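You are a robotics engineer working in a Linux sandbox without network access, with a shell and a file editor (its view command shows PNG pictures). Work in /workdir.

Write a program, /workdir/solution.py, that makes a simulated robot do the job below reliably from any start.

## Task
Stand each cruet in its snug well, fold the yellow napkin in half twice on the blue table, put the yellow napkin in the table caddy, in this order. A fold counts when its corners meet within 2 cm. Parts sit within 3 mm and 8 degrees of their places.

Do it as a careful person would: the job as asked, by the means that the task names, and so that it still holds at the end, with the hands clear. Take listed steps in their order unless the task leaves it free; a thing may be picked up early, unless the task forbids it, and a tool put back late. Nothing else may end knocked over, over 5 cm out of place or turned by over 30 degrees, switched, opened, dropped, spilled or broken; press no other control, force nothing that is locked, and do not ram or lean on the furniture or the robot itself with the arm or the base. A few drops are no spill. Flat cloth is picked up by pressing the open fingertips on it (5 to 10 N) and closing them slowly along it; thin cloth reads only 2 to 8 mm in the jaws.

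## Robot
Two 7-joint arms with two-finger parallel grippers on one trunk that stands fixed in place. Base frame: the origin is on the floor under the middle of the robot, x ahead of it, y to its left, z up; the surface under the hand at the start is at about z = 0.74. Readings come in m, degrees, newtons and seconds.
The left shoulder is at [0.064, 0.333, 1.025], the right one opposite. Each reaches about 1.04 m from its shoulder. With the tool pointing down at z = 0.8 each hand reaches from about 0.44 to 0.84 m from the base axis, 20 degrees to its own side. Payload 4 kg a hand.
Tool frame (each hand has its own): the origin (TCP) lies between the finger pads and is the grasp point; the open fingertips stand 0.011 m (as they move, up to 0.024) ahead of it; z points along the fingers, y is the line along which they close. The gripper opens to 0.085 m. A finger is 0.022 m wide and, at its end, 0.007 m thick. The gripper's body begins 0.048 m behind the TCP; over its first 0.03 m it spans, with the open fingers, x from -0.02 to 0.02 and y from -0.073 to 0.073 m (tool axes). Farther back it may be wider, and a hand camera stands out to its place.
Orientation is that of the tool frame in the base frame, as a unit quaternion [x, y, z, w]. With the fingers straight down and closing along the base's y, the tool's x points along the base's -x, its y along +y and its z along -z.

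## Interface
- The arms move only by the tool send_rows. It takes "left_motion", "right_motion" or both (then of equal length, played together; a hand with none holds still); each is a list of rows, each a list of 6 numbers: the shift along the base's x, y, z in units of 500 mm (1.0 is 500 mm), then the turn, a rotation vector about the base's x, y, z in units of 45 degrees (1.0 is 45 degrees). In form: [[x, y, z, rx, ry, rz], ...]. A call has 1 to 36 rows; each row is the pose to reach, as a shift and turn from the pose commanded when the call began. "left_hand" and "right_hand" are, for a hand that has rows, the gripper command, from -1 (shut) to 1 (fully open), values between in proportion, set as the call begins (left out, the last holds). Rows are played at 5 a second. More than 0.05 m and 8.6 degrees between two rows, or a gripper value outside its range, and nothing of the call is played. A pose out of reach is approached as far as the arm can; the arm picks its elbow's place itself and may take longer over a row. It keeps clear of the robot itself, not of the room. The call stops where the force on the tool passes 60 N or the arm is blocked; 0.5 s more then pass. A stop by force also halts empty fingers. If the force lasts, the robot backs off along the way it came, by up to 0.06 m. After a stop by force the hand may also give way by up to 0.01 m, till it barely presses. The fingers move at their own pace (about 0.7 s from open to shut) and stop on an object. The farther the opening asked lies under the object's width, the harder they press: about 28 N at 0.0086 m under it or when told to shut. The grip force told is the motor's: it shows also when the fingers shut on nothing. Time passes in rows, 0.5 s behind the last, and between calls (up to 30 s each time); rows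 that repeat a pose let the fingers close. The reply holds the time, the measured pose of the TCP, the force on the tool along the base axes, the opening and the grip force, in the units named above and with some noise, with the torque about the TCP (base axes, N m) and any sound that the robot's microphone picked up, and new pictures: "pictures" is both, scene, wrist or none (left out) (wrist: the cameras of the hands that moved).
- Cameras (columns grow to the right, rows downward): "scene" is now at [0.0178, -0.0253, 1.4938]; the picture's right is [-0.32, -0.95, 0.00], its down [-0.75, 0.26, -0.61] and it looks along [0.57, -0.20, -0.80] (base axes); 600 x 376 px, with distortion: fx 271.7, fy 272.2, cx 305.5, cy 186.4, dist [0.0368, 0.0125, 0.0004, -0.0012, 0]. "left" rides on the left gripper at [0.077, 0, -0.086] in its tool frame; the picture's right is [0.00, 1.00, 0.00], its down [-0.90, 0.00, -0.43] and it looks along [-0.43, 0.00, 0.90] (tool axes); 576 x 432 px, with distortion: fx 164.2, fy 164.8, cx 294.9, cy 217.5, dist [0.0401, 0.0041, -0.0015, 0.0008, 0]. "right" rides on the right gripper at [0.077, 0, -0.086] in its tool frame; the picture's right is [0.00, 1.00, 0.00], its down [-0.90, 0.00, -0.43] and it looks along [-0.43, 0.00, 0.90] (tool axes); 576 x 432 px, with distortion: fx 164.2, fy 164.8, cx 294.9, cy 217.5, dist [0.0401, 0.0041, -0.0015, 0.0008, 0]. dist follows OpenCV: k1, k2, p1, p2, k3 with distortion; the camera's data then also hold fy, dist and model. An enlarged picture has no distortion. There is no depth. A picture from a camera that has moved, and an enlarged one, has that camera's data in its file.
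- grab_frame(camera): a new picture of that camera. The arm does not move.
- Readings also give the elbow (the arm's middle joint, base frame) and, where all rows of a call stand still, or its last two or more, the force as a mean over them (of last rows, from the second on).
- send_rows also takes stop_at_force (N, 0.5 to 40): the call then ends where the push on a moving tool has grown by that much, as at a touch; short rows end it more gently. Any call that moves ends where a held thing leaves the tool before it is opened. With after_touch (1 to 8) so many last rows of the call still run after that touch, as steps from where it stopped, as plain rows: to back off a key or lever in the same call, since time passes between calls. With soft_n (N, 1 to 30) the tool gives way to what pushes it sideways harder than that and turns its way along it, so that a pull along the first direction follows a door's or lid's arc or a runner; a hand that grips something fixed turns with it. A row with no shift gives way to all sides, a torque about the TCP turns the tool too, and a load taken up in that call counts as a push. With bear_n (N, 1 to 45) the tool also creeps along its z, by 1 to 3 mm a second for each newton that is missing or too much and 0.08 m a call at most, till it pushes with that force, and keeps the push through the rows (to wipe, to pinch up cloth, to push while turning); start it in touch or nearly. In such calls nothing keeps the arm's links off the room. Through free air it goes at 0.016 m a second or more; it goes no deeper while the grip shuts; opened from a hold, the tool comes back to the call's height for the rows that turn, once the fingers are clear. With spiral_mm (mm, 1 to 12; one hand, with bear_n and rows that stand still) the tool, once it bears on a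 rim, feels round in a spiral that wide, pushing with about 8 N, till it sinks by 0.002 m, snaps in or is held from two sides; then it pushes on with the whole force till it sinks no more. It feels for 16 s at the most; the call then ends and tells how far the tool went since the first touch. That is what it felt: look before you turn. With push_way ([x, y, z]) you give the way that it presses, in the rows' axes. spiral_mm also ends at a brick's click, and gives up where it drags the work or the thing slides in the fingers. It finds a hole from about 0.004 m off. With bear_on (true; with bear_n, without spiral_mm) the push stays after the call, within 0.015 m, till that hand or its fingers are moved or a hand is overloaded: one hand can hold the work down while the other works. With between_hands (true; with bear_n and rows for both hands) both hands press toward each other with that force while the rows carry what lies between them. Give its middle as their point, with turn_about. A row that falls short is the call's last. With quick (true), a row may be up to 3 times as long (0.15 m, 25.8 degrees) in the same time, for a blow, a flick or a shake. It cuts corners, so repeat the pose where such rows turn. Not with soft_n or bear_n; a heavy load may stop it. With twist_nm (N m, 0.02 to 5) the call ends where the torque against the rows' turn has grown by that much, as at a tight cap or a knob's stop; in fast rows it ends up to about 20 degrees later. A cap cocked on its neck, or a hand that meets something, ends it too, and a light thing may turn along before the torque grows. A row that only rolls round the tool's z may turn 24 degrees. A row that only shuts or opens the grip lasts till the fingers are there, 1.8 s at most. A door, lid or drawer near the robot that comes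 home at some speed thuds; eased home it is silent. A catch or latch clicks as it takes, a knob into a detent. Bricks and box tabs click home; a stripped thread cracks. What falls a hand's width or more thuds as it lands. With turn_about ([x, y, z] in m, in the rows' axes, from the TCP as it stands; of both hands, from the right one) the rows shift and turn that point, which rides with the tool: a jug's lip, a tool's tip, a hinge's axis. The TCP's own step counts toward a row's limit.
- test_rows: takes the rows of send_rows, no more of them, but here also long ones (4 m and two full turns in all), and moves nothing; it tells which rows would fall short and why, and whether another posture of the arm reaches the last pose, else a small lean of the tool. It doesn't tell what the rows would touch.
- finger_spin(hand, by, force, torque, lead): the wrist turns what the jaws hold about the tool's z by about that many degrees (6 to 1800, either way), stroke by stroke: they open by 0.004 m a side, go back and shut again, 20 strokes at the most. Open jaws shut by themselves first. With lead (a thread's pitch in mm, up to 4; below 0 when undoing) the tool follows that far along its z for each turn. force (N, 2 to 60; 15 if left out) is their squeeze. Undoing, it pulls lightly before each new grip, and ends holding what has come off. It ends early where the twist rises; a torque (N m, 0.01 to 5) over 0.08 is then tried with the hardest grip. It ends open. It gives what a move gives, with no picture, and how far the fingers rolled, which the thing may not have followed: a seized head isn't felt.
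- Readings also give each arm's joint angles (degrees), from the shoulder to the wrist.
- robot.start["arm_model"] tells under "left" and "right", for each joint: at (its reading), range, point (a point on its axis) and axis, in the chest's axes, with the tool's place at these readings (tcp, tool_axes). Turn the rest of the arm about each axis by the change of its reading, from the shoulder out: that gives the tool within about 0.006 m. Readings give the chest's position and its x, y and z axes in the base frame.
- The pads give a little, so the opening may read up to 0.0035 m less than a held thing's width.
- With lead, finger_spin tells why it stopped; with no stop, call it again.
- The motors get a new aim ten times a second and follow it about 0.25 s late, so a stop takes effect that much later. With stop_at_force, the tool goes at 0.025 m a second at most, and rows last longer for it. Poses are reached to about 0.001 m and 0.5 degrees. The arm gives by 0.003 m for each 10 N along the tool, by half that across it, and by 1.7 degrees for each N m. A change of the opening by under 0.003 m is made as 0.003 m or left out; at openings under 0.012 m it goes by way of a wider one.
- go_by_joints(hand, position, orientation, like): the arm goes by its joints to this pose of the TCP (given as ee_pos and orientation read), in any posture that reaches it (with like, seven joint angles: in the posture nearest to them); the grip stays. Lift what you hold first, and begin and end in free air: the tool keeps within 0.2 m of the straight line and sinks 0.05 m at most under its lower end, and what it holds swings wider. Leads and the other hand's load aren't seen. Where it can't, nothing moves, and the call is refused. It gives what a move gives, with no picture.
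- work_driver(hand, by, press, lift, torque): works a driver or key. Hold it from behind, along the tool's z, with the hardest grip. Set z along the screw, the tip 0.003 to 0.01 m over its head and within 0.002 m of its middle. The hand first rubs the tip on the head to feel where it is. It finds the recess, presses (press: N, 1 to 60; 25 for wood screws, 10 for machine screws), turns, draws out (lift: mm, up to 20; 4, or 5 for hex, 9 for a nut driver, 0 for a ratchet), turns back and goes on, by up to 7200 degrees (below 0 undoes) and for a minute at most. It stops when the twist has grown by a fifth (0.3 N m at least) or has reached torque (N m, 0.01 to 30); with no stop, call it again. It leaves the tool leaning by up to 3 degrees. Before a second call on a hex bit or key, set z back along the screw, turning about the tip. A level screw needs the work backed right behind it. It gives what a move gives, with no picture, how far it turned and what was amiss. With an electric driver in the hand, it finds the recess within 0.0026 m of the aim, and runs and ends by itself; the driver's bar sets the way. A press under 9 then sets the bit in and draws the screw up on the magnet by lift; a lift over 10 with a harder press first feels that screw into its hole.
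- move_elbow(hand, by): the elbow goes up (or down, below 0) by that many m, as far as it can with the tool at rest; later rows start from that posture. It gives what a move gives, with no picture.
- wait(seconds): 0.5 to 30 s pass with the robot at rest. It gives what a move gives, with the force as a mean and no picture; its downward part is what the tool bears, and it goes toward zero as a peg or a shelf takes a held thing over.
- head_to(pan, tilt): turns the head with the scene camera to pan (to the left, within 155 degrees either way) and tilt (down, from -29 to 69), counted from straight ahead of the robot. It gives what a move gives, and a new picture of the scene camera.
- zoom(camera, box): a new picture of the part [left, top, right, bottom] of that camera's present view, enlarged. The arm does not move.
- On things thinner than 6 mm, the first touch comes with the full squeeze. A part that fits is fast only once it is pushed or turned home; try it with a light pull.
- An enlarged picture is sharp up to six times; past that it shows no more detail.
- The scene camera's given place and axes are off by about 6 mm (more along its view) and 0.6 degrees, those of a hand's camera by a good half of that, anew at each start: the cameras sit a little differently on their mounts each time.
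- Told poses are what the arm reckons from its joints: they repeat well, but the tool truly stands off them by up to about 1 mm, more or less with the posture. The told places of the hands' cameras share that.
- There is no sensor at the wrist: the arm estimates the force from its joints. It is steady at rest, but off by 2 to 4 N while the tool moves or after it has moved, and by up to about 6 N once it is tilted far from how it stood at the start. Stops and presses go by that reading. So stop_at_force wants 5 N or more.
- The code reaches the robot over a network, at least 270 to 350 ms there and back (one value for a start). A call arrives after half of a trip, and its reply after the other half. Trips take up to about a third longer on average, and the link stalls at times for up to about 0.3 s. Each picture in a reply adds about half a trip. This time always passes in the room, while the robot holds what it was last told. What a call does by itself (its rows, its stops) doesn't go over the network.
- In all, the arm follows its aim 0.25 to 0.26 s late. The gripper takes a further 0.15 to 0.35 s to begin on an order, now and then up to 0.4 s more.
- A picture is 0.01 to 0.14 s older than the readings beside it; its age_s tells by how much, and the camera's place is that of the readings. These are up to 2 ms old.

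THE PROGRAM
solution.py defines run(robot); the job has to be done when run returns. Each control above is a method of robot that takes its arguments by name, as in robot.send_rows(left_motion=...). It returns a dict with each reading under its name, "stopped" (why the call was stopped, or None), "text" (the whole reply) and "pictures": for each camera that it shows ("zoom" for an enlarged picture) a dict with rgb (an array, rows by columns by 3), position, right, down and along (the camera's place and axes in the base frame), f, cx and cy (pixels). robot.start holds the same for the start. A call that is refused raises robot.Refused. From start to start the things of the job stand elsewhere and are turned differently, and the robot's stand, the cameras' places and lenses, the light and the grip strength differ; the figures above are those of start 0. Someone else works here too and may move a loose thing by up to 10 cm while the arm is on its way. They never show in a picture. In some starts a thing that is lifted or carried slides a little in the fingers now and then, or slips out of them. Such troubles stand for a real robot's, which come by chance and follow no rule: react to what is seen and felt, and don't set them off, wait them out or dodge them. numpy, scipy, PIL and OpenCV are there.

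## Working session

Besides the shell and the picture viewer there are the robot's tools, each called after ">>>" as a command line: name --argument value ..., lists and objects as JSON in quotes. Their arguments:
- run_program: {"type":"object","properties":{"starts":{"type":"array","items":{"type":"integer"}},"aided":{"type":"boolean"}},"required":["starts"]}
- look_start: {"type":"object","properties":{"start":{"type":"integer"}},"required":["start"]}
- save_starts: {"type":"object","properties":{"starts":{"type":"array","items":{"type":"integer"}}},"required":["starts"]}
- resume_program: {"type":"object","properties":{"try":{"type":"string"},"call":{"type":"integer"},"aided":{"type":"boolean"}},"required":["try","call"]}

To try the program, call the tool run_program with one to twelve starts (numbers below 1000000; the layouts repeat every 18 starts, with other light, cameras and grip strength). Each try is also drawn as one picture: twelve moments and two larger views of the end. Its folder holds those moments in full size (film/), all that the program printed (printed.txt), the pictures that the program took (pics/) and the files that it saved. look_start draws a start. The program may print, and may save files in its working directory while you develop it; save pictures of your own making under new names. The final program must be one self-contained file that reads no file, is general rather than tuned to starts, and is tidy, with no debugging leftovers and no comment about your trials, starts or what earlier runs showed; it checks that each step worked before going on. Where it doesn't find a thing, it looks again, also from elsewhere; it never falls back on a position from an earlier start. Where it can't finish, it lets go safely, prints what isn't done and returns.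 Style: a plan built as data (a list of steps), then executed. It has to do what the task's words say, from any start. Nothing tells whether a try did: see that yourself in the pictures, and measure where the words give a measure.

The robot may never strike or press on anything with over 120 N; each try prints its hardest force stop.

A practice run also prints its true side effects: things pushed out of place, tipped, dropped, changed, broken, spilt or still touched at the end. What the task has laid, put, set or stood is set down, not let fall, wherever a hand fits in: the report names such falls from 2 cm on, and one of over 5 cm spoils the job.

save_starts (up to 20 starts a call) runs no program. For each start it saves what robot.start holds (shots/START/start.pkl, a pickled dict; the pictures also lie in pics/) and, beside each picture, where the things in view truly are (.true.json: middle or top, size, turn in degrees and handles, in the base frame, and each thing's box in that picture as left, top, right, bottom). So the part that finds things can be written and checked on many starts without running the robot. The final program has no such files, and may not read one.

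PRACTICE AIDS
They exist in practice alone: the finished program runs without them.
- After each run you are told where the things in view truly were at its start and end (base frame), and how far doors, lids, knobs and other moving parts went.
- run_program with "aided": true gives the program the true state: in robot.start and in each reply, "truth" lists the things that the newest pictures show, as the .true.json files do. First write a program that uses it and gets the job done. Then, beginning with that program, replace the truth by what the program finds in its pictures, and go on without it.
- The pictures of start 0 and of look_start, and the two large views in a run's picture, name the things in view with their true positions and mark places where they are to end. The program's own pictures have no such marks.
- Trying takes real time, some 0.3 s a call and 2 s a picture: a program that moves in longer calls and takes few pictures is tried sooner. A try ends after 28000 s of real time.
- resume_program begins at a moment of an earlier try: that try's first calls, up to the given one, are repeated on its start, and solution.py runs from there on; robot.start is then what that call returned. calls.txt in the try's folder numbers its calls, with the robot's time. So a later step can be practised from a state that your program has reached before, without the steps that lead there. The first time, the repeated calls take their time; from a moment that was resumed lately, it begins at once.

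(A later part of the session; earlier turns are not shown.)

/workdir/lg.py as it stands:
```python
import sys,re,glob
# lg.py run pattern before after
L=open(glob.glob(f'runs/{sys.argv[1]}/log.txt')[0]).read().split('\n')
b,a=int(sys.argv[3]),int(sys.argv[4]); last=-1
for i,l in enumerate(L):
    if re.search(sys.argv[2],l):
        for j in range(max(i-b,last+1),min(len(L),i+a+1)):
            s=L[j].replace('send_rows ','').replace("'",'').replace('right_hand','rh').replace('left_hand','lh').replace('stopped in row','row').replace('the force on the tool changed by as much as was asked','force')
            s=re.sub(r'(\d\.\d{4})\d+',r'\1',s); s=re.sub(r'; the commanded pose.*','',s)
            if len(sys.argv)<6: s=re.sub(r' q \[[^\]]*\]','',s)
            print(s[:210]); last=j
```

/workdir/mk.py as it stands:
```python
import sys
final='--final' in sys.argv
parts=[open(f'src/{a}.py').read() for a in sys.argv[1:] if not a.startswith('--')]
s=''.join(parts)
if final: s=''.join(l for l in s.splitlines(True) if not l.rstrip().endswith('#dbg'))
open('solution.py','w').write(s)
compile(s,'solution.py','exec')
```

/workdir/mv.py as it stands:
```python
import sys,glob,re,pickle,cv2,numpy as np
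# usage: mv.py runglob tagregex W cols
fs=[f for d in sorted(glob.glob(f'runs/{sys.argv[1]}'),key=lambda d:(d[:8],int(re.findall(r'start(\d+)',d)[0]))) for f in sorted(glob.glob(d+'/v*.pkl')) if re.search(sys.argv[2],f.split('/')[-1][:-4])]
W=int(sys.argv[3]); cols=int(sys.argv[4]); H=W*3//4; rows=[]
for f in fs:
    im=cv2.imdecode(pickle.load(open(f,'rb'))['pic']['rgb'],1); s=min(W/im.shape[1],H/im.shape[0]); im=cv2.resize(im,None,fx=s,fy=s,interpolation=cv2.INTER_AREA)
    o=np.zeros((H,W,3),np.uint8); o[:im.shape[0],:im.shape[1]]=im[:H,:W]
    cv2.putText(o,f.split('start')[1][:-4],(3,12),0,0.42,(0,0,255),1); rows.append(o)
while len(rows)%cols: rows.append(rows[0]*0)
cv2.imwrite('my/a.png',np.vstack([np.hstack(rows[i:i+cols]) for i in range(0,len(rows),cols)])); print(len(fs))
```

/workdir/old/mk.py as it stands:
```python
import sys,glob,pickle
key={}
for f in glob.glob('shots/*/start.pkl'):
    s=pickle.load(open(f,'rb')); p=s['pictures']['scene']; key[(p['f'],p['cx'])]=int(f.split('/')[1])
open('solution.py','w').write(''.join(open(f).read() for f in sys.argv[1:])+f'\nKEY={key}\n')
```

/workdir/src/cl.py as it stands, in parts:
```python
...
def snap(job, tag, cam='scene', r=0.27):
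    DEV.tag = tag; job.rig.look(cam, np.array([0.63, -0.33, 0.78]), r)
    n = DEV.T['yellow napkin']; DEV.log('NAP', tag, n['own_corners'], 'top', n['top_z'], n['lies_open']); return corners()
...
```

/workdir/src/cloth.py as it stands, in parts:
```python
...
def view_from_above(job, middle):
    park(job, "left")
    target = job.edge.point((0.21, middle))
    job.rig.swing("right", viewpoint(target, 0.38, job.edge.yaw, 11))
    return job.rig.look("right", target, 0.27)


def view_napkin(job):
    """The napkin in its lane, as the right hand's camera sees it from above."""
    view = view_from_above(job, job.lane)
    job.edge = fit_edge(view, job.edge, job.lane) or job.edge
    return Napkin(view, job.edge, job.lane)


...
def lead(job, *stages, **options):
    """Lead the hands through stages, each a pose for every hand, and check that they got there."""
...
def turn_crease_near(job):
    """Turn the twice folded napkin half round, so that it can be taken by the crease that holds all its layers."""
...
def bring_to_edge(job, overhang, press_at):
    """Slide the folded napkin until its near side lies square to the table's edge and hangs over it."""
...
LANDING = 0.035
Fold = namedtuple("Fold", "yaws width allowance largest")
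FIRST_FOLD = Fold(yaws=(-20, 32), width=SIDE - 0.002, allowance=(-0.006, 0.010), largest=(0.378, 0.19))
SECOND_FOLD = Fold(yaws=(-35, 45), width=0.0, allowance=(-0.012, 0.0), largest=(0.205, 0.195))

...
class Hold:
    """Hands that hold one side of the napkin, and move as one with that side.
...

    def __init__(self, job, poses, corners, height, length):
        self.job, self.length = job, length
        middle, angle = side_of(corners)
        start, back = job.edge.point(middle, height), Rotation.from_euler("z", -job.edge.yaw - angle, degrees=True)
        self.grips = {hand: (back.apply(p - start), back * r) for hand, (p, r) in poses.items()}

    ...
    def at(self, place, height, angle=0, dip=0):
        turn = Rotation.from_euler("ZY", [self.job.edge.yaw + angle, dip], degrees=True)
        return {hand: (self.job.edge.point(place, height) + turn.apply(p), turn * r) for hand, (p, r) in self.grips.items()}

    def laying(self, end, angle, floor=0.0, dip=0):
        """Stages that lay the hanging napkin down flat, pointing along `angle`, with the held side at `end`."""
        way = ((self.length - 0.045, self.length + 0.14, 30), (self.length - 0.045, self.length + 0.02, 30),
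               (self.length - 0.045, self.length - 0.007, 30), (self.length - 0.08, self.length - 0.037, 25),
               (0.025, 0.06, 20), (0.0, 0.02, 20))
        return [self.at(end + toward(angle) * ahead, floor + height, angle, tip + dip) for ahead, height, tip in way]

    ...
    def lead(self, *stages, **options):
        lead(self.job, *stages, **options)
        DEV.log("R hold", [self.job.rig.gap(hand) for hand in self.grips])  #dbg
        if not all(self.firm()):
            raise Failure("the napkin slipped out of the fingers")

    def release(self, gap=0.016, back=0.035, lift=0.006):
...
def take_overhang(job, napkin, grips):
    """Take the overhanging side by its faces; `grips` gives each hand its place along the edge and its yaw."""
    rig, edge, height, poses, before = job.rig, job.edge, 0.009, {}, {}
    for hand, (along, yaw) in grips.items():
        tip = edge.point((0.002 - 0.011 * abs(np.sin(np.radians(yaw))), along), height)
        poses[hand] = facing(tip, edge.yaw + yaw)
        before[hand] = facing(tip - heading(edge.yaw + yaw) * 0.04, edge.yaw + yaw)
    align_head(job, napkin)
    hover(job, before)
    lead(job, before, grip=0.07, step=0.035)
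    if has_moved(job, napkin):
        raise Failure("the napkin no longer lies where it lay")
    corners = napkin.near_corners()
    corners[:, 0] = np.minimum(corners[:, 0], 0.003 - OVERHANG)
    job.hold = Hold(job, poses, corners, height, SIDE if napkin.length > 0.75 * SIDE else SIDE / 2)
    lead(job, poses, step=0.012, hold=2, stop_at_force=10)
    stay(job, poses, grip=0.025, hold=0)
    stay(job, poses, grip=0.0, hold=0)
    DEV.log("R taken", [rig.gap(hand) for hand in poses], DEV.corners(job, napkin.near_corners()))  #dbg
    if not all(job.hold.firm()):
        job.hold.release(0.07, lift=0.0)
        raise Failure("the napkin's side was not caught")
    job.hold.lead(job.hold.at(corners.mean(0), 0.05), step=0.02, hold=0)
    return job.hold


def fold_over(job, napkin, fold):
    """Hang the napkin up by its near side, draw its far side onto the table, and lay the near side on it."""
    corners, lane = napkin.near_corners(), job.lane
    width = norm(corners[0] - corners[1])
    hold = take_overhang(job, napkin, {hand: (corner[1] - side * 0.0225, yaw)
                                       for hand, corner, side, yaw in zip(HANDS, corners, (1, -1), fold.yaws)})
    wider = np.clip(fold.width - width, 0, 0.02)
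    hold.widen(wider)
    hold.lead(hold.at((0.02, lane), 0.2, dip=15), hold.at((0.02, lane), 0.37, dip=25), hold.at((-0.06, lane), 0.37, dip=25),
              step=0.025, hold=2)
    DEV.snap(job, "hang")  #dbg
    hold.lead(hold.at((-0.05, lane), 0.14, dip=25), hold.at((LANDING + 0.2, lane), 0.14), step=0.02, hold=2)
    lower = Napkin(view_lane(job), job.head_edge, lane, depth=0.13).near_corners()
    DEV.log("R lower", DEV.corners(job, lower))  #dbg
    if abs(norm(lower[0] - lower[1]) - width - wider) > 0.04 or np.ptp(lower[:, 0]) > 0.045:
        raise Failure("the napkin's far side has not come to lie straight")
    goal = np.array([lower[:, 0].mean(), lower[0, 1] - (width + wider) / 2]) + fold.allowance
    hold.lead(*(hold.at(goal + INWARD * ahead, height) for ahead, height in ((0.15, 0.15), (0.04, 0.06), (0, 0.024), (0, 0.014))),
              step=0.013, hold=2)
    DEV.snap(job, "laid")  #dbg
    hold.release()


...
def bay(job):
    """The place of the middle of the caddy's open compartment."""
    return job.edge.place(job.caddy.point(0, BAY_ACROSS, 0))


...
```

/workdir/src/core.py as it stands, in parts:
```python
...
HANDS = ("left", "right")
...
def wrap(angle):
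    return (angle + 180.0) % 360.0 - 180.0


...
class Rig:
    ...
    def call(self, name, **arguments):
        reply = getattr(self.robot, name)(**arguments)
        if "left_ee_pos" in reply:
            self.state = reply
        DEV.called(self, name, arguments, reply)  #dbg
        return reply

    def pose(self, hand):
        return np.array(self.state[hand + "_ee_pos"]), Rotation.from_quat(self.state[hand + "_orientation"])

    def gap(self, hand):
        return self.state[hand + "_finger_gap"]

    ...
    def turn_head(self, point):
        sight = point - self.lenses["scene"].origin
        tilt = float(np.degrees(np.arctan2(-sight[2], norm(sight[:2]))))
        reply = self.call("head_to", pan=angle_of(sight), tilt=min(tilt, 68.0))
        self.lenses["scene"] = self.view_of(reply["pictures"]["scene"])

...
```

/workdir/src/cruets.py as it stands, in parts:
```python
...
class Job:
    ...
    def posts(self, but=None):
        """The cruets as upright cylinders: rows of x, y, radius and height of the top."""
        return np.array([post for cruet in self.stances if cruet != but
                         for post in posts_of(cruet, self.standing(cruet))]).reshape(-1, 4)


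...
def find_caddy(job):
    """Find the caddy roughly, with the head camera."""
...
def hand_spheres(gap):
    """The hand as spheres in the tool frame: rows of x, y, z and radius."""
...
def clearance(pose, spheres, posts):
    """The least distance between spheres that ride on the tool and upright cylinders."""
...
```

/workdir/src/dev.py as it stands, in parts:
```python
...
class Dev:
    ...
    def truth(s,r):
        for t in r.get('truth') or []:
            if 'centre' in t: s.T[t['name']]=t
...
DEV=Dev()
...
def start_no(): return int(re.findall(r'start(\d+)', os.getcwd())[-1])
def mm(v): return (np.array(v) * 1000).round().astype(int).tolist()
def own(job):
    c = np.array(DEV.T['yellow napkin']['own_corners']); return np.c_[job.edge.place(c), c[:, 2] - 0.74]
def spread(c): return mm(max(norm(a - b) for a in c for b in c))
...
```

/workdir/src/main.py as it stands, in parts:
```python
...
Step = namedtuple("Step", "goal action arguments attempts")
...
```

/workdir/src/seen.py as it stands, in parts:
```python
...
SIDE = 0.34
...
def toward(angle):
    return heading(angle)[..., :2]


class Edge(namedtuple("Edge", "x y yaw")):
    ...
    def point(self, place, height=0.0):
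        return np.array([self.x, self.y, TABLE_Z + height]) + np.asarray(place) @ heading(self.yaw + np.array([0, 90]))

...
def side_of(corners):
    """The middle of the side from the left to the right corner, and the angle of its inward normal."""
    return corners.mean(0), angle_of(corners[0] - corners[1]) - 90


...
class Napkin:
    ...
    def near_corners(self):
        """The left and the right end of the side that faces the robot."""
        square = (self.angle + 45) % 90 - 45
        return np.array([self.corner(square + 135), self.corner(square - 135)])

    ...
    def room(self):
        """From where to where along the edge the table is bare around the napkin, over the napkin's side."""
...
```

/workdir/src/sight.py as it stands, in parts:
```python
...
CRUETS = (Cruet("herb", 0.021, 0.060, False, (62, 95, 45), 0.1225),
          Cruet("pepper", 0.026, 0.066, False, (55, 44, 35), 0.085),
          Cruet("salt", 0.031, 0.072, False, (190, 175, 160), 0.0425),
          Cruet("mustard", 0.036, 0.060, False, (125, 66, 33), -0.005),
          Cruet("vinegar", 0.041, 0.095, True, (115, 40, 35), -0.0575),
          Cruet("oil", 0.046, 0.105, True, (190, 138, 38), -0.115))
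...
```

```bash
cd /workdir && python - <<'E'
s=open('src/cloth.py').read()
def rep(a,b):
    global s
    assert s.count(a)==1,(s.count(a),a)
    s=s.replace(a,b)
rep("allowance=(-0.006, 0.010)","allowance=(-0.006, 0.005)")
rep("""    def __init__(self, job, poses, corners, height, length):
        self.job, self.length = job, length
        middle, angle = side_of(corners)
""","""    def __init__(self, job, poses, middle, angle, height, length):
        self.job, self.length = job, length
""")
rep("Hold(job, poses, corners, height,","Hold(job, poses, *side_of(corners), height,")
rep("""    def laying(self, end, angle, floor=0.0, dip=0):""","""    def laying(self, end, angle, floor=0.0, dip=0, trail=0.03):""")
rep("""        way = ((self.length - 0.045, self.length + 0.14, 30), (self.length - 0.045, self.length + 0.02, 30),
               (self.length - 0.045, self.length - 0.007, 30), (self.length - 0.08, self.length - 0.037, 25),
               (0.025, 0.06, 20), (0.0, 0.02, 20))
""","""        length, touch = self.length, self.length - 0.02 + trail
        way = ((touch, length + 0.14, 30), (touch, length + 0.02, 30), (touch - 0.005, length - 0.01, 30),
               (length - 0.06, length - 0.02, 25), (0.025, 0.06, 20), (0.0, 0.02, 20))
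""")
rep("""{hand: (corner[1] - side * 0.0225, yaw)
                                       for hand, corner, side, yaw in zip(HANDS, corners, (1, -1), fold.yaws)})""",
"""{hand: (corner[1] + inset, yaw)
                                       for hand, corner, inset, yaw in zip(HANDS, corners, fold.insets, fold.yaws)})""")
rep('"yaws width allowance largest"','"insets yaws width allowance largest"')
rep("FIRST_FOLD = Fold(yaws","FIRST_FOLD = Fold(insets=(-0.0225, 0.0225), yaws")
rep("SECOND_FOLD = Fold(yaws","SECOND_FOLD = Fold(insets=(-0.03, 0.0225), yaws")
open('src/cloth.py','w').write(s)
E
cat > src/x12.py <<'E'


def fake_seated(job):
    job.stances = {c: None for c in CRUETS}; job.seated = set(CRUETS)
def rel(job):
    DEV.truth(job.rig.call('grab_frame', camera='scene')); c = own(job); return f"{spread(c)} {mm(c[1:] - c[0])}"
def transfer(job):
    v = 'ABCD'[start_no() // 18 % 4]; print('variant', v)
    if v == 'C': turn_crease_near(job)
    find_caddy(job)
    job.lane = min(job.lane + 0.08, view_napkin(job).room()[1] - SIDE / 4 - 0.03)
    napkin = bring_to_edge(job, 0.026, 0.075); DEV.tag = 'f3'
    c = napkin.near_corners(); m = c.mean(0)
    hold = take_overhang(job, napkin, {"left": {'A': (m[1], -18), 'B': (c[0, 1] - 0.045, -18), 'C': (m[1], -18), 'D': (c[0, 1] - 0.033, -40)}[v]})
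    print('gap', job.rig.gap('left'), rel(job)); a0 = 0
    if v == 'D':
        m, a0 = np.array([-0.024, c[0, 1]]), -45
        hold = job.hold = Hold(job, {'left': job.rig.pose('left')}, m, a0, 0.05, 0.24)
    if v == 'B': hold.length = 0.185
    hold.lead(hold.at(m + toward(a0) * 0.08, 0.16, a0, dip=15), hold.at(m + toward(a0) * 0.1, hold.length + 0.15, a0, dip=30), step=0.015)
    DEV.snap(job, 'up'); print('up', rel(job))
    along = min(wrap(job.caddy.yaw - job.edge.yaw + np.array([0, 180])), key=lambda a: abs(a + 45))
    angle = along if v != 'D' else along - 45 if along > -45 else along + 45
    stages = hold.laying(bay(job) - toward(angle) * (0.12 if v == 'D' else 0.10), angle, 0.007, 0, 0.02 if v == 'D' else 0.06)
    print('room', min(clearance(s['left'], hand_spheres(0.022), job.posts()) for s in stages))
    job.rig.turn_head(job.caddy.point(0, 0, 0.78)); job.lane = bay(job)[1]
    hold.lead(stages[0], step=0.025, hold=3)
    hold.lead(stages[1], step=0.02, hold=2); DEV.snap(job, 'low')
    hold.lead(*stages[2:4], step=0.012, hold=2); DEV.snap(job, 'brushed')
    hold.lead(*stages[4:], step=0.012, hold=2); DEV.snap(job, 'laid'); print('laid', rel(job))
    hold.release(0.022, 0.025, 0.02)
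    DEV.tag = 'incaddy'; view_from_above(job, bay(job)[1]); print('end', rel(job))
def build_plan():
    return [Step("table", find_table, (), 2), Step("wells", measure_wells, (), 3), Step("fake", fake_seated, (), 1),
        Step("find the napkin", find_napkin, (), 3),
        Step("fold1", fold_once, (), 4),
        Step("check1", check_fold, (FIRST_FOLD,), 1),
        Step("turn", turn_strip, (), 3),
        Step("fold2", fold_again, (), 1),
        Step("check2", check_fold, (SECOND_FOLD,), 1),
        Step("put", transfer, (), 1)]
E
python mk.py core dev sight seen cruets cloth main x12
```

```text
(no output)
```

>>> run_program --starts '[216,234,252,270,229,247,265,283,217,235,253,271]' --aided true

```text
start 216: the program ran to its end; ended at 441 s after 163 calls; force stops 0; side effects: none; picture: runs/031_start216/film.png
truly, at the start (base frame, m): table caddy middle [0.61, 0.027, 0.753], turned -91.0 degrees; oil cruet middle [0.687, -0.572, 0.798], turned 10.0 degrees; vinegar cruet middle [0.732, -0.641, 0.793], turned -144.0 degrees; mustard cruet middle [0.613, -0.571, 0.776], turned 31.0 degrees; salt cruet middle [0.618, -0.639, 0.782], turned -41.0 degrees; pepper cruet middle [0.552, -0.595, 0.779], turned -15.0 degrees; herb cruet middle [0.484, -0.691, 0.77], turned -21.0 degrees; yellow napkin middle [0.66, -0.336, 0.749], its own corners [[0.79, -0.19, 0.741], [0.648, -0.19, 0.741], [0.512, -0.48, 0.741], [0.683, -0.476, 0.741]], 48% lying open; blue table top [0.813, -0.26, 0.74], turned -90.0 degrees; table caddy top [0.577, 0.028, 0.747], turned -91.0 degrees; cork tray middle [0.628, -0.61, 0.747], turned -90.0 degrees
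truly, at the end (base frame, m): table caddy middle [0.61, 0.027, 0.753], turned -91.0 degrees; oil cruet middle [0.687, -0.572, 0.798], turned 10.0 degrees; vinegar cruet middle [0.732, -0.641, 0.793], turned -144.0 degrees; mustard cruet middle [0.613, -0.571, 0.776], turned 31.0 degrees; salt cruet middle [0.618, -0.639, 0.782], turned -41.0 degrees; pepper cruet middle [0.552, -0.595, 0.779], turned -15.0 degrees; yellow napkin middle [0.579, 0.055, 0.751], its own corners [[0.653, 0.143, 0.749], [0.657, 0.126, 0.748], [0.662, 0.136, 0.751], [0.656, 0.132, 0.749]], 28% lying open; blue table top [0.813, -0.26, 0.74], turned -90.0 degrees; table caddy top [0.577, 0.028, 0.747], turned -91.0 degrees
fold [355, 169] c1-c0 [6, -1, 1] c2-c3 [-5, -4, 2]
fold [183, 178] c1-c0 [14, 2, 0] c2-c3 [-4, 8, 1] c3-c0 [4, 0, 2] spread 16
variant A
gap 0.0029 19 [[12, 3, -11], [1, 11, 2], [7, 5, 3]]
up 48 [[-5, -24, -24], [3, 16, 2], [9, 11, 1]]
room 0.07276006259198542
laid 21 [[5, -15, -11], [10, -7, 8], [4, -13, 4]]
end 17 [[4, -17, -1], [9, -7, 2], [3, -11, 0]]
Done: the cruets stand in their wells and the folded napkin lies in the caddy.

start 234: the program ran to its end; ended at 434 s after 155 calls; force stops 0; side effects: none; picture: runs/031_start234/film.png
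truly, at the start (base frame, m): table caddy middle [0.61, 0.027, 0.753], turned -91.0 degrees; oil cruet middle [0.687, -0.572, 0.798], turned 10.0 degrees; vinegar cruet middle [0.732, -0.641, 0.793], turned -144.0 degrees; mustard cruet middle [0.613, -0.571, 0.776], turned 31.0 degrees; salt cruet middle [0.618, -0.639, 0.782], turned -41.0 degrees; pepper cruet middle [0.552, -0.595, 0.779], turned -15.0 degrees; herb cruet middle [0.484, -0.691, 0.77], turned -21.0 degrees; yellow napkin middle [0.66, -0.337, 0.749], its own corners [[0.79, -0.19, 0.741], [0.648, -0.19, 0.741], [0.512, -0.48, 0.741], [0.683, -0.477, 0.741]], 48% lying open; blue table top [0.813, -0.26, 0.74], turned -90.0 degrees; table caddy top [0.577, 0.028, 0.747], turned -91.0 degrees; cork tray middle [0.628, -0.61, 0.747], turned -90.0 degrees
truly, at the end (base frame, m): table caddy middle [0.587, 0.037, 0.753], turned -92.0 degrees; oil cruet middle [0.687, -0.572, 0.798], turned 10.0 degrees; vinegar cruet middle [0.732, -0.641, 0.793], turned -144.0 degrees; mustard cruet middle [0.613, -0.571, 0.776], turned 31.0 degrees; salt cruet middle [0.618, -0.639, 0.782], turned -41.0 degrees; pepper cruet middle [0.552, -0.595, 0.779], turned -15.0 degrees; herb cruet middle [0.484, -0.691, 0.77], turned -21.0 degrees; yellow napkin middle [0.54, 0.065, 0.752], its own corners [[0.452, 0.127, 0.748], [0.459, 0.126, 0.748], [0.451, 0.127, 0.752], [0.453, 0.124, 0.75]], 25% lying open; blue table top [0.813, -0.26, 0.74], turned -90.0 degrees; table caddy top [0.554, 0.038, 0.747], turned -92.0 degrees
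fold [353, 170] c1-c0 [7, -2, 1] c2-c3 [-3, -4, 2]
fold [181, 176] c1-c0 [11, -2, 0] c2-c3 [-2, 7, 1] c3-c0 [2, -4, 2] spread 12
variant B
gap 0.0027 18 [[8, -2, -9], [3, 3, 8], [3, -3, 4]]
up 18 [[5, -2, -10], [8, 2, 7], [5, -4, 3]]
room 0.0362951379077782
put: the left hand did not get to its place: out of reach
Not done: put

start 252: the program ran to its end; ended at 1489 s after 460 calls; force stops 0; side effects: none; picture: runs/031_start252/film.png
truly, at the start (base frame, m): table caddy middle [0.61, 0.027, 0.753], turned -91.0 degrees; oil cruet middle [0.687, -0.572, 0.798], turned 10.0 degrees; vinegar cruet middle [0.732, -0.641, 0.793], turned -144.0 degrees; mustard cruet middle [0.613, -0.571, 0.776], turned 31.0 degrees; salt cruet middle [0.618, -0.639, 0.782], turned -41.0 degrees; pepper cruet middle [0.552, -0.595, 0.779], turned -15.0 degrees; herb cruet middle [0.484, -0.691, 0.77], turned -21.0 degrees; yellow napkin middle [0.66, -0.337, 0.749], its own corners [[0.79, -0.19, 0.741], [0.648, -0.19, 0.741], [0.512, -0.48, 0.741], [0.683, -0.477, 0.741]], 48% lying open; blue table top [0.813, -0.26, 0.74], turned -90.0 degrees; table caddy top [0.577, 0.028, 0.747], turned -91.0 degrees
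truly, at the end (base frame, m): table caddy middle [0.61, 0.027, 0.753], turned -91.0 degrees; oil cruet middle [0.687, -0.572, 0.798], turned 10.0 degrees; vinegar cruet middle [0.732, -0.641, 0.793], turned -144.0 degrees; mustard cruet middle [0.613, -0.571, 0.776], turned 31.0 degrees; salt cruet middle [0.618, -0.639, 0.782], turned -41.0 degrees; pepper cruet middle [0.552, -0.595, 0.779], turned -15.0 degrees; herb cruet middle [0.484, -0.691, 0.77], turned -21.0 degrees; yellow napkin middle [0.593, -0.334, 0.741], its own corners [[0.765, -0.166, 0.741], [0.429, -0.161, 0.741], [0.428, -0.495, 0.741], [0.728, -0.467, 0.741]], 97% lying open; blue table top [0.813, -0.26, 0.74], turned -90.0 degrees; table caddy top [0.577, 0.028, 0.747], turned -91.0 degrees; cork tray middle [0.628, -0.61, 0.747], turned -90.0 degrees
fold1: the napkin's near side does not come to lie along the table's edge
fold1: the napkin's near side does not come to lie along the table's edge
fold1: the napkin's near side does not come to lie along the table's edge
fold1: the napkin's near side does not come to lie along the table's edge
Not done: fold1; check1; turn; fold2; check2; put

start 270: the program ran to its end; ended at 445 s after 164 calls; force stops 0; side effects: none; picture: runs/031_start270/film.png
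truly, at the start (base frame, m): table caddy middle [0.61, 0.027, 0.753], turned -91.0 degrees; oil cruet middle [0.687, -0.572, 0.798], turned 10.0 degrees; vinegar cruet middle [0.732, -0.641, 0.793], turned -144.0 degrees; mustard cruet middle [0.613, -0.571, 0.776], turned 31.0 degrees; salt cruet middle [0.618, -0.639, 0.782], turned -41.0 degrees; pepper cruet middle [0.552, -0.595, 0.779], turned -15.0 degrees; herb cruet middle [0.484, -0.691, 0.77], turned -21.0 degrees; yellow napkin middle [0.66, -0.336, 0.749], its own corners [[0.79, -0.19, 0.741], [0.648, -0.19, 0.741], [0.512, -0.48, 0.741], [0.683, -0.476, 0.741]], 48% lying open; blue table top [0.813, -0.26, 0.74], turned -90.0 degrees; table caddy top [0.577, 0.028, 0.747], turned -91.0 degrees; cork tray middle [0.628, -0.61, 0.747], turned -90.0 degrees
truly, at the end (base frame, m): table caddy middle [0.61, 0.027, 0.753], turned -91.0 degrees; oil cruet middle [0.687, -0.572, 0.798], turned 10.0 degrees; vinegar cruet middle [0.732, -0.641, 0.793], turned -144.0 degrees; mustard cruet middle [0.613, -0.571, 0.776], turned 31.0 degrees; salt cruet middle [0.618, -0.639, 0.782], turned -41.0 degrees; pepper cruet middle [0.552, -0.595, 0.779], turned -15.0 degrees; yellow napkin middle [0.581, 0.041, 0.75], its own corners [[0.507, 0.126, 0.748], [0.514, 0.124, 0.748], [0.506, 0.119, 0.753], [0.509, 0.116, 0.751]], 26% lying open; blue table top [0.813, -0.26, 0.74], turned -90.0 degrees; table caddy top [0.577, 0.028, 0.747], turned -91.0 degrees
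fold [354, 170] c1-c0 [7, -2, 1] c2-c3 [-3, -4, 2]
fold [180, 176] c1-c0 [8, -4, 0] c2-c3 [-5, 7, 1] c3-c0 [-1, -8, 2] spread 15
variant D
gap 0.0028 17 [[8, -4, -6], [-5, -2, 4], [-3, -7, -1]]
up 17 [[5, -1, -9], [-4, -3, 5], [-3, -7, -2]]
room 0.14841420476834974
laid 15 [[6, -2, -8], [-4, -4, 3], [-3, -8, -3]]
end 11 [[7, -2, 0], [-1, -7, 5], [2, -10, 3]]
Done: the cruets stand in their wells and the folded napkin lies in the caddy.

start 229: the program ran to its end; ended at 472 s after 171 calls; force stops 0; side effects: none; picture: runs/031_start229/film.png
truly, at the start (base frame, m): table caddy middle [0.68, 0.06, 0.753], turned -176.0 degrees; oil cruet middle [0.71, -0.559, 0.798], turned 120.0 degrees; vinegar cruet middle [0.723, -0.652, 0.793], turned -74.0 degrees; mustard cruet middle [0.645, -0.597, 0.776], turned 153.0 degrees; salt cruet middle [0.618, -0.677, 0.782], turned 63.0 degrees; pepper cruet middle [0.539, -0.689, 0.779], turned -7.0 degrees; herb cruet middle [0.536, -0.56, 0.77], turned -141.0 degrees; yellow napkin middle [0.666, -0.368, 0.749], its own corners [[0.773, -0.203, 0.741], [0.632, -0.226, 0.741], [0.539, -0.53, 0.741], [0.71, -0.503, 0.741]], 47% lying open; blue table top [0.813, -0.26, 0.74], turned -90.0 degrees; table caddy top [0.677, 0.094, 0.747], turned -176.0 degrees; cork tray middle [0.635, -0.635, 0.747], turned -74.0 degrees
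truly, at the end (base frame, m): table caddy middle [0.68, 0.06, 0.753], turned -176.0 degrees; oil cruet middle [0.71, -0.559, 0.798], turned 120.0 degrees; vinegar cruet middle [0.723, -0.652, 0.793], turned -74.0 degrees; mustard cruet middle [0.645, -0.597, 0.776], turned 153.0 degrees; herb cruet middle [0.536, -0.56, 0.77], turned -141.0 degrees; yellow napkin middle [0.671, 0.096, 0.75], its own corners [[0.575, 0.16, 0.749], [0.587, 0.161, 0.748], [0.585, 0.17, 0.751], [0.587, 0.165, 0.75]], 27% lying open; blue table top [0.813, -0.26, 0.74], turned -90.0 degrees; table caddy top [0.677, 0.094, 0.747], turned -176.0 degrees
truly, parts that move: radio volume knob turns from 0 (shut) to 270 (open) degrees: 0 at the start, 0 to 0 on the way, 0 at the end
fold [352, 170] c1-c0 [6, -3, 1] c2-c3 [-4, -3, 1]
fold [182, 172] c1-c0 [10, -2, 0] c2-c3 [-1, 7, 2] c3-c0 [3, -4, 1] spread 10
variant A
gap 0.0029 20 [[12, 1, -3], [8, 13, 12], [12, 7, 15]]
up 68 [[5, -14, -16], [32, 38, 18], [34, 32, 18]]
room 0.09162526483891513
laid 23 [[11, 2, -7], [13, 15, 12], [15, 7, 9]]
end 14 [[12, 1, -1], [10, 10, 2], [12, 5, 1]]
Done: the cruets stand in their wells and the folded napkin lies in the caddy.

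start 247: the program ran to its end; ended at 469 s after 171 calls; force stops 0; side effects: none; picture: runs/031_start247/film.png
truly, at the start (base frame, m): table caddy middle [0.68, 0.061, 0.753], turned -176.0 degrees; oil cruet middle [0.71, -0.559, 0.798], turned 120.0 degrees; vinegar cruet middle [0.723, -0.652, 0.793], turned -74.0 degrees; mustard cruet middle [0.645, -0.597, 0.776], turned 153.0 degrees; salt cruet middle [0.619, -0.677, 0.782], turned 63.0 degrees; pepper cruet middle [0.539, -0.689, 0.779], turned -7.0 degrees; herb cruet middle [0.536, -0.559, 0.77], turned -141.0 degrees; yellow napkin middle [0.666, -0.368, 0.749], its own corners [[0.773, -0.203, 0.741], [0.632, -0.225, 0.741], [0.539, -0.53, 0.741], [0.711, -0.503, 0.741]], 47% lying open; blue table top [0.813, -0.26, 0.74], turned -90.0 degrees; table caddy top [0.677, 0.094, 0.747], turned -176.0 degrees; cork tray middle [0.635, -0.635, 0.747], turned -74.0 degrees
truly, at the end (base frame, m): table caddy middle [0.68, 0.061, 0.753], turned -176.0 degrees; oil cruet middle [0.71, -0.559, 0.798], turned 120.0 degrees; vinegar cruet middle [0.723, -0.652, 0.793], turned -74.0 degrees; mustard cruet middle [0.645, -0.597, 0.776], turned 153.0 degrees; salt cruet middle [0.619, -0.677, 0.782], turned 63.0 degrees; pepper cruet middle [0.539, -0.689, 0.779], turned -7.0 degrees; herb cruet middle [0.536, -0.559, 0.77], turned -141.0 degrees; yellow napkin middle [0.647, 0.104, 0.753], its own corners [[0.55, 0.156, 0.749], [0.559, 0.156, 0.748], [0.551, 0.16, 0.751], [0.552, 0.154, 0.75]], 25% lying open; blue table top [0.813, -0.26, 0.74], turned -90.0 degrees; table caddy top [0.677, 0.094, 0.747], turned -176.0 degrees
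fold [353, 170] c1-c0 [7, -2, 1] c2-c3 [-5, -3, 1]
fold [179, 177] c1-c0 [10, -4, 0] c2-c3 [-1, 9, 0] c3-c0 [1, -5, 3] spread 13
variant B
gap 0.0032 15 [[9, -2, -6], [2, 6, 5], [2, -2, 3]]
up 15 [[4, -3, -9], [4, 5, 4], [2, -2, 2]]
room 0.12217622226335739
laid 18 [[6, -2, -7], [9, 5, 9], [5, -1, 4]]
end 9 [[9, 0, -1], [1, 4, 2], [2, -2, 1]]
Done: the cruets stand in their wells and the folded napkin lies in the caddy.

start 265: the program ran to its end; ended at 473 s after 170 calls; force stops 0; side effects: none; picture: runs/031_start265/film.png
truly, at the start (base frame, m): table caddy middle [0.68, 0.06, 0.753], turned -176.0 degrees; oil cruet middle [0.71, -0.559, 0.798], turned 120.0 degrees; vinegar cruet middle [0.723, -0.652, 0.793], turned -74.0 degrees; mustard cruet middle [0.645, -0.597, 0.776], turned 153.0 degrees; salt cruet middle [0.618, -0.677, 0.782], turned 63.0 degrees; pepper cruet middle [0.539, -0.689, 0.779], turned -7.0 degrees; herb cruet middle [0.536, -0.56, 0.77], turned -141.0 degrees; yellow napkin middle [0.666, -0.368, 0.749], its own corners [[0.773, -0.203, 0.741], [0.632, -0.226, 0.741], [0.539, -0.53, 0.741], [0.71, -0.503, 0.741]], 47% lying open; blue table top [0.813, -0.26, 0.74], turned -90.0 degrees; table caddy top [0.677, 0.094, 0.747], turned -176.0 degrees; cork tray middle [0.635, -0.635, 0.747], turned -74.0 degrees
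truly, at the end (base frame, m): table caddy middle [0.68, 0.06, 0.753], turned -176.0 degrees; oil cruet middle [0.71, -0.559, 0.798], turned 120.0 degrees; vinegar cruet middle [0.723, -0.652, 0.793], turned -74.0 degrees; mustard cruet middle [0.645, -0.597, 0.776], turned 153.0 degrees; salt cruet middle [0.618, -0.677, 0.782], turned 63.0 degrees; pepper cruet middle [0.539, -0.689, 0.779], turned -7.0 degrees; herb cruet middle [0.536, -0.56, 0.77], turned -141.0 degrees; yellow napkin middle [0.639, 0.093, 0.751], its own corners [[0.722, 0.01, 0.748], [0.662, 0.062, 0.747], [0.727, 0.017, 0.749], [0.723, 0.021, 0.748]], 27% lying open; blue table top [0.813, -0.26, 0.74], turned -90.0 degrees; table caddy top [0.677, 0.094, 0.747], turned -176.0 degrees
fold [354, 170] c1-c0 [5, -3, 1] c2-c3 [-5, -4, 1]
fold [180, 178] c1-c0 [11, -2, -1] c2-c3 [-3, 9, 0] c3-c0 [3, -4, 1] spread 13
variant C
gap 0.0025 10 [[-10, 3, 0], [-3, -4, 3], [-3, 3, 2]]
up 39 [[-6, 14, 9], [25, -9, 9], [26, -6, 10]]
room 0.08985226026091421
laid 79 [[-60, 52, -1], [5, 8, 1], [1, 12, 0]]
end 79 [[-60, 52, -1], [5, 7, 1], [1, 11, 0]]
Done: the cruets stand in their wells and the folded napkin lies in the caddy.

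start 283: the program ran to its end; ended at 415 s after 153 calls; force stops 0; side effects: none; picture: runs/031_start283/film.png
truly, at the start (base frame, m): table caddy middle [0.68, 0.061, 0.753], turned -176.0 degrees; oil cruet middle [0.71, -0.559, 0.798], turned 120.0 degrees; vinegar cruet middle [0.723, -0.652, 0.793], turned -74.0 degrees; mustard cruet middle [0.645, -0.597, 0.776], turned 153.0 degrees; salt cruet middle [0.619, -0.677, 0.782], turned 63.0 degrees; pepper cruet middle [0.539, -0.689, 0.779], turned -7.0 degrees; herb cruet middle [0.536, -0.559, 0.77], turned -141.0 degrees; yellow napkin middle [0.666, -0.368, 0.749], its own corners [[0.773, -0.203, 0.741], [0.632, -0.225, 0.741], [0.539, -0.53, 0.741], [0.711, -0.503, 0.741]], 47% lying open; blue table top [0.813, -0.26, 0.74], turned -90.0 degrees; table caddy top [0.677, 0.094, 0.747], turned -176.0 degrees; cork tray middle [0.635, -0.635, 0.747], turned -74.0 degrees
truly, at the end (base frame, m): table caddy middle [0.68, 0.061, 0.753], turned -176.0 degrees; oil cruet middle [0.71, -0.559, 0.798], turned 120.0 degrees; vinegar cruet middle [0.723, -0.652, 0.793], turned -74.0 degrees; mustard cruet middle [0.645, -0.597, 0.776], turned 153.0 degrees; salt cruet middle [0.619, -0.677, 0.782], turned 63.0 degrees; pepper cruet middle [0.539, -0.689, 0.779], turned -7.0 degrees; herb cruet middle [0.536, -0.559, 0.77], turned -141.0 degrees; yellow napkin middle [0.581, 0.084, 0.755], its own corners [[0.51, 0.086, 0.741], [0.513, 0.092, 0.74], [0.48, 0.095, 0.741], [0.492, 0.092, 0.741]], 26% lying open; blue table top [0.813, -0.26, 0.74], turned -90.0 degrees; table caddy top [0.677, 0.094, 0.747], turned -176.0 degrees
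fold [353, 171] c1-c0 [7, -1, 1] c2-c3 [-5, -3, 1]
fold [183, 175] c1-c0 [12, -1, 0] c2-c3 [-4, 8, 1] c3-c0 [6, -2, 1] spread 12
variant D
gap 0.0028 23 [[11, -3, -7], [-1, 10, 7], [2, 3, 2]]
up 21 [[7, -1, -14], [3, 5, 6], [3, 1, -2]]
room 0.11113185977256664
put: the left hand did not get to its place: out of reach
Not done: put

start 217: the program ran to its end; ended at 429 s after 156 calls; force stops 0; side effects: none; picture: runs/031_start217/film.png
truly, at the start (base frame, m): table caddy middle [0.687, 0.048, 0.753], turned 0.0 degrees; oil cruet middle [0.695, -0.572, 0.798], turned -94.0 degrees; vinegar cruet middle [0.69, -0.652, 0.793], turned -94.0 degrees; mustard cruet middle [0.616, -0.566, 0.776], turned -94.0 degrees; salt cruet middle [0.643, -0.623, 0.782], turned -2.0 degrees; pepper cruet middle [0.538, -0.601, 0.779], turned -118.0 degrees; herb cruet middle [0.567, -0.671, 0.776], turned 74.0 degrees; yellow napkin middle [0.655, -0.335, 0.749], its own corners [[0.786, -0.19, 0.741], [0.643, -0.19, 0.741], [0.507, -0.478, 0.741], [0.679, -0.474, 0.741]], 47% lying open; blue table top [0.813, -0.26, 0.74], turned -90.0 degrees; table caddy top [0.687, 0.015, 0.747], turned 0.0 degrees; cork tray middle [0.613, -0.606, 0.747], turned -94.0 degrees
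truly, at the end (base frame, m): table caddy middle [0.687, 0.048, 0.753], turned 0.0 degrees; oil cruet middle [0.695, -0.572, 0.798], turned -94.0 degrees; vinegar cruet middle [0.69, -0.652, 0.793], turned -94.0 degrees; mustard cruet middle [0.616, -0.566, 0.776], turned -94.0 degrees; salt cruet middle [0.643, -0.623, 0.782], turned -2.0 degrees; pepper cruet middle [0.538, -0.601, 0.779], turned -118.0 degrees; herb cruet middle [0.567, -0.671, 0.776], turned 74.0 degrees; yellow napkin middle [0.552, 0.022, 0.753], its own corners [[0.476, 0.1, 0.742], [0.483, 0.094, 0.741], [0.486, 0.108, 0.742], [0.485, 0.101, 0.742]], 25% lying open; blue table top [0.813, -0.26, 0.74], turned -90.0 degrees; table caddy top [0.687, 0.015, 0.747], turned 0.0 degrees
truly, parts that move: radio tuning knob turns from 0 (shut) to 270 (open) degrees: 0 at the start, 0 to 0 on the way, 0 at the end
fold [354, 171] c1-c0 [6, -2, 1] c2-c3 [-3, -4, 1]
fold [182, 177] c1-c0 [4, -7, -1] c2-c3 [0, 7, 2] c3-c0 [5, -1, 1] spread 14
variant A
gap 0.0032 17 [[7, -5, -6], [6, 10, 2], [8, 6, 5]]
up 34 [[3, -13, -13], [7, 19, -1], [10, 17, 1]]
room 0.07506298878903159
put: the left hand did not get to its place: out of reach
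Not done: put

start 235: the program ran to its end; ended at 417 s after 155 calls; force stops 0; side effects: none; picture: runs/031_start235/film.png
truly, at the start (base frame, m): table caddy middle [0.687, 0.049, 0.753], turned 0.0 degrees; oil cruet middle [0.696, -0.572, 0.798], turned -94.0 degrees; vinegar cruet middle [0.69, -0.652, 0.793], turned -94.0 degrees; mustard cruet middle [0.616, -0.566, 0.776], turned -94.0 degrees; salt cruet middle [0.643, -0.622, 0.782], turned -2.0 degrees; pepper cruet middle [0.538, -0.601, 0.779], turned -118.0 degrees; herb cruet middle [0.567, -0.671, 0.776], turned 74.0 degrees; yellow napkin middle [0.655, -0.335, 0.749], its own corners [[0.786, -0.189, 0.741], [0.643, -0.189, 0.741], [0.507, -0.478, 0.741], [0.68, -0.474, 0.741]], 47% lying open; blue table top [0.813, -0.26, 0.74], turned -90.0 degrees; table caddy top [0.687, 0.015, 0.747], turned 0.0 degrees; cork tray middle [0.613, -0.606, 0.747], turned -94.0 degrees
truly, at the end (base frame, m): table caddy middle [0.687, 0.049, 0.753], turned 0.0 degrees; oil cruet middle [0.696, -0.572, 0.798], turned -94.0 degrees; vinegar cruet middle [0.69, -0.652, 0.793], turned -94.0 degrees; mustard cruet middle [0.616, -0.566, 0.776], turned -94.0 degrees; salt cruet middle [0.643, -0.622, 0.782], turned -2.0 degrees; pepper cruet middle [0.538, -0.601, 0.779], turned -118.0 degrees; herb cruet middle [0.567, -0.671, 0.776], turned 74.0 degrees; yellow napkin middle [0.552, 0.045, 0.76], its own corners [[0.481, 0.106, 0.742], [0.485, 0.101, 0.741], [0.477, 0.101, 0.746], [0.478, 0.099, 0.743]], 22% lying open; blue table top [0.813, -0.26, 0.74], turned -90.0 degrees; table caddy top [0.687, 0.015, 0.747], turned 0.0 degrees
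fold [354, 171] c1-c0 [7, -3, 1] c2-c3 [-4, -5, 1]
fold [179, 177] c1-c0 [9, -3, 0] c2-c3 [-2, 5, 2] c3-c0 [-1, -4, 1] spread 13
variant B
gap 0.0028 15 [[8, -3, -6], [-1, 1, 5], [-1, -4, 1]]
up 16 [[4, -4, -9], [2, 0, 6], [0, -4, 2]]
room 0.03509492900925754
put: the left hand did not get to its place: out of reach
Not done: put

start 253: the program ran to its end; ended at 439 s after 163 calls; force stops 0; side effects: none; picture: runs/031_start253/film.png
truly, at the start (base frame, m): table caddy middle [0.687, 0.048, 0.753], turned 0.0 degrees; oil cruet middle [0.695, -0.572, 0.798], turned -94.0 degrees; vinegar cruet middle [0.69, -0.652, 0.793], turned -94.0 degrees; mustard cruet middle [0.616, -0.566, 0.776], turned -94.0 degrees; salt cruet middle [0.643, -0.623, 0.782], turned -2.0 degrees; pepper cruet middle [0.538, -0.601, 0.779], turned -118.0 degrees; herb cruet middle [0.567, -0.671, 0.776], turned 74.0 degrees; yellow napkin middle [0.655, -0.335, 0.749], its own corners [[0.786, -0.19, 0.741], [0.643, -0.19, 0.741], [0.507, -0.478, 0.741], [0.679, -0.474, 0.741]], 47% lying open; blue table top [0.813, -0.26, 0.74], turned -90.0 degrees; table caddy top [0.687, 0.015, 0.747], turned 0.0 degrees; cork tray middle [0.613, -0.606, 0.747], turned -94.0 degrees
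truly, at the end (base frame, m): table caddy middle [0.687, 0.048, 0.753], turned 0.0 degrees; oil cruet middle [0.695, -0.572, 0.798], turned -94.0 degrees; vinegar cruet middle [0.69, -0.652, 0.793], turned -94.0 degrees; mustard cruet middle [0.616, -0.566, 0.776], turned -94.0 degrees; salt cruet middle [0.643, -0.623, 0.782], turned -2.0 degrees; pepper cruet middle [0.538, -0.601, 0.779], turned -118.0 degrees; herb cruet middle [0.567, -0.671, 0.776], turned 74.0 degrees; yellow napkin middle [0.552, 0.014, 0.753], its own corners [[0.617, -0.078, 0.748], [0.6, -0.074, 0.748], [0.628, -0.071, 0.751], [0.621, -0.071, 0.748]], 26% lying open; blue table top [0.813, -0.26, 0.74], turned -90.0 degrees; table caddy top [0.687, 0.015, 0.747], turned 0.0 degrees
truly, parts that move: radio tuning knob turns from 0 (shut) to 270 (open) degrees: 0 at the start, 0 to 0 on the way, 0 at the end
fold [354, 172] c1-c0 [9, -2, 1] c2-c3 [-1, -5, 2]
fold [182, 175] c1-c0 [10, -3, 0] c2-c3 [-2, 2, 3] c3-c0 [5, -1, 1] spread 10
variant C
gap 0.0029 11 [[-10, 4, 0], [-5, -2, 4], [-7, 1, 2]]
up 27 [[-13, 9, 12], [11, -4, 14], [11, 1, 13]]
room 0.07291758562549
put: the left hand did not get to its place: out of reach
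Not done: put

start 271: the program ran to its end; ended at 423 s after 155 calls; force stops 0; side effects: none; picture: runs/031_start271/film.png
truly, at the start (base frame, m): table caddy middle [0.687, 0.048, 0.753], turned 0.0 degrees; oil cruet middle [0.695, -0.572, 0.798], turned -94.0 degrees; vinegar cruet middle [0.69, -0.652, 0.793], turned -94.0 degrees; mustard cruet middle [0.616, -0.566, 0.776], turned -94.0 degrees; salt cruet middle [0.643, -0.623, 0.782], turned -2.0 degrees; pepper cruet middle [0.538, -0.601, 0.779], turned -118.0 degrees; herb cruet middle [0.567, -0.671, 0.776], turned 74.0 degrees; yellow napkin middle [0.655, -0.335, 0.749], its own corners [[0.786, -0.19, 0.741], [0.643, -0.19, 0.741], [0.507, -0.478, 0.741], [0.679, -0.474, 0.741]], 47% lying open; blue table top [0.813, -0.26, 0.74], turned -90.0 degrees; table caddy top [0.687, 0.015, 0.747], turned 0.0 degrees; cork tray middle [0.613, -0.606, 0.747], turned -94.0 degrees
truly, at the end (base frame, m): table caddy middle [0.687, 0.048, 0.753], turned 0.0 degrees; oil cruet middle [0.695, -0.572, 0.798], turned -94.0 degrees; vinegar cruet middle [0.69, -0.652, 0.793], turned -94.0 degrees; mustard cruet middle [0.616, -0.566, 0.776], turned -94.0 degrees; salt cruet middle [0.643, -0.623, 0.782], turned -2.0 degrees; pepper cruet middle [0.538, -0.601, 0.779], turned -118.0 degrees; herb cruet middle [0.567, -0.671, 0.776], turned 74.0 degrees; yellow napkin middle [0.677, -0.065, 0.762], its own corners [[0.589, -0.024, 0.748], [0.604, -0.018, 0.748], [0.575, -0.035, 0.753], [0.581, -0.035, 0.757]], 22% lying open; blue table top [0.813, -0.26, 0.74], turned -90.0 degrees; table caddy top [0.687, 0.015, 0.747], turned 0.0 degrees
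fold [353, 170] c1-c0 [6, -2, 1] c2-c3 [-7, -5, 1]
fold [182, 173] c1-c0 [11, -1, 0] c2-c3 [-2, 9, 1] c3-c0 [5, -7, 1] spread 11
variant D
gap 0.0027 28 [[2, 6, 2], [-15, 16, 17], [-12, 9, 11]]
up 28 [[3, 5, 3], [-7, 7, 26], [-6, 3, 17]]
room 0.004957679946583131
put: the left hand did not get to its place: out of reach
Not done: put
```

```bash
cd /workdir && python mv.py '031_start2[1247][0679]' 'low|brushed|f3laid|incaddy' 380 4; for s in 234 283 217 235 271; do python lg.py 031_start$s "R FAIL put" 3 0 q | cut -c1-200| head -4; done; grep "^R spread" runs/031_start252/log.txt | cut -c1-140 | head -10
```

```text
12
      taken
148 head_to t 411.9 {pan: 6.8479, tilt: 49.3793} 
149 t 415.1 {} left [0.6096, -0.1225, 1.0833] F [-1.1, -1.6, -0.6] gap 0.0027 q [29, 64, -71, 1, 44, 104, 132] 
R FAIL put the left hand did not get to its place: out of reach
      taken
147 head_to t 396.6 {pan: 8.1837, tilt: 47.8179} 
148 t 400.1 {} left [0.7266, -0.0288, 1.1288] F [0.4, -1.4, -2.2] gap 0.0028 q [27, 58, -44, 3, 43, 95, 97] 
R FAIL put the left hand did not get to its place: out of reach
149 head_to t 409.1 {pan: 7.3632, tilt: 46.6196} 
150 t 413.4 {} left [0.8025, 0.0198, 1.0653] F [-0.2, -0.3, -0.5] gap 0.0029 q [21, 65, -49, 2, 46, 87, 78] 
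151 t 414.6 {} left [0.8042, 0.0214, 1.0646] F [-0.2, -0.5, -0.8] gap 0.0029 q [21, 65, -49, 1, 46, 87, 79] 
R FAIL put the left hand did not get to its place: out of reach
      taken
149 head_to t 398.1 {pan: 7.6161, tilt: 46.2560} 
150 t 402.2 {} left [0.8074, 0.0501, 1.0816] F [-0.6, -0.5, -0.5] gap 0.0028 q [17, 64, -51, 2, 44, 88, 82] 
R FAIL put the left hand did not get to its place: out of reach
      taken
149 head_to t 412.2 {pan: 7.3835, tilt: 46.6731} 
150 t 414.8 {} left [0.6325, -0.1629, 1.1305] F [1.1, -0.9, -0.4] gap 0.0027 q [42, 58, -43, 2, 46, 95, 89] 
R FAIL put the left hand did not get to its place: out of reach
R spread 0.5 [[209, -200], [70, -495]] true [[349, -202, 1], [207, -203, 1], [72, -493, 1], [243, -489, 1]]
R spread -55.3 [[79, -166], [-60, -710]] true [[334, -187, 1], [77, -167, 1], [-14, -479, 0], [243, -489, 1]]
R spread -51.9 [[23, -166], [-60, -647]] true [[351, -187, 1], [21, -171, 1], [-15, -494, -1], [244, -483, 1]]
R spread 4.2 [[64, -165], [22, -493]] true [[392, -188, 1], [62, -170, 1], [23, -492, 1], [288, -483, 1]]
R spread 3.0 [[18, -169], [16, -504]] true [[354, -150, 1], [17, -175, 1], [17, -503, 1], [275, -462, 1]]
R spread -5.5 [[22, -176], [46, -507]] true [[355, -164, 1], [24, -182, 1], [46, -509, 1], [314, -488, 1]]
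R spread -13.2 [[-13, -171], [-60, -646]] true [[323, -181, 1], [-12, -177, 1], [-13, -508, 1], [260, -490, 1]]
R spread -4.7 [[29, -173], [31, -509]] true [[365, -180, 1], [30, -180, 1], [31, -510, 1], [295, -492, 1]]
R spread -16.9 [[-13, -169], [-60, -647]] true [[322, -177, 1], [-14, -175, 0], [-13, -505, 1], [271, -481, 1]]
R spread -4.8 [[28, -170], [29, -505]] true [[364, -178, 1], [30, -176, 1], [30, -506, 1], [298, -483, 1]]
```

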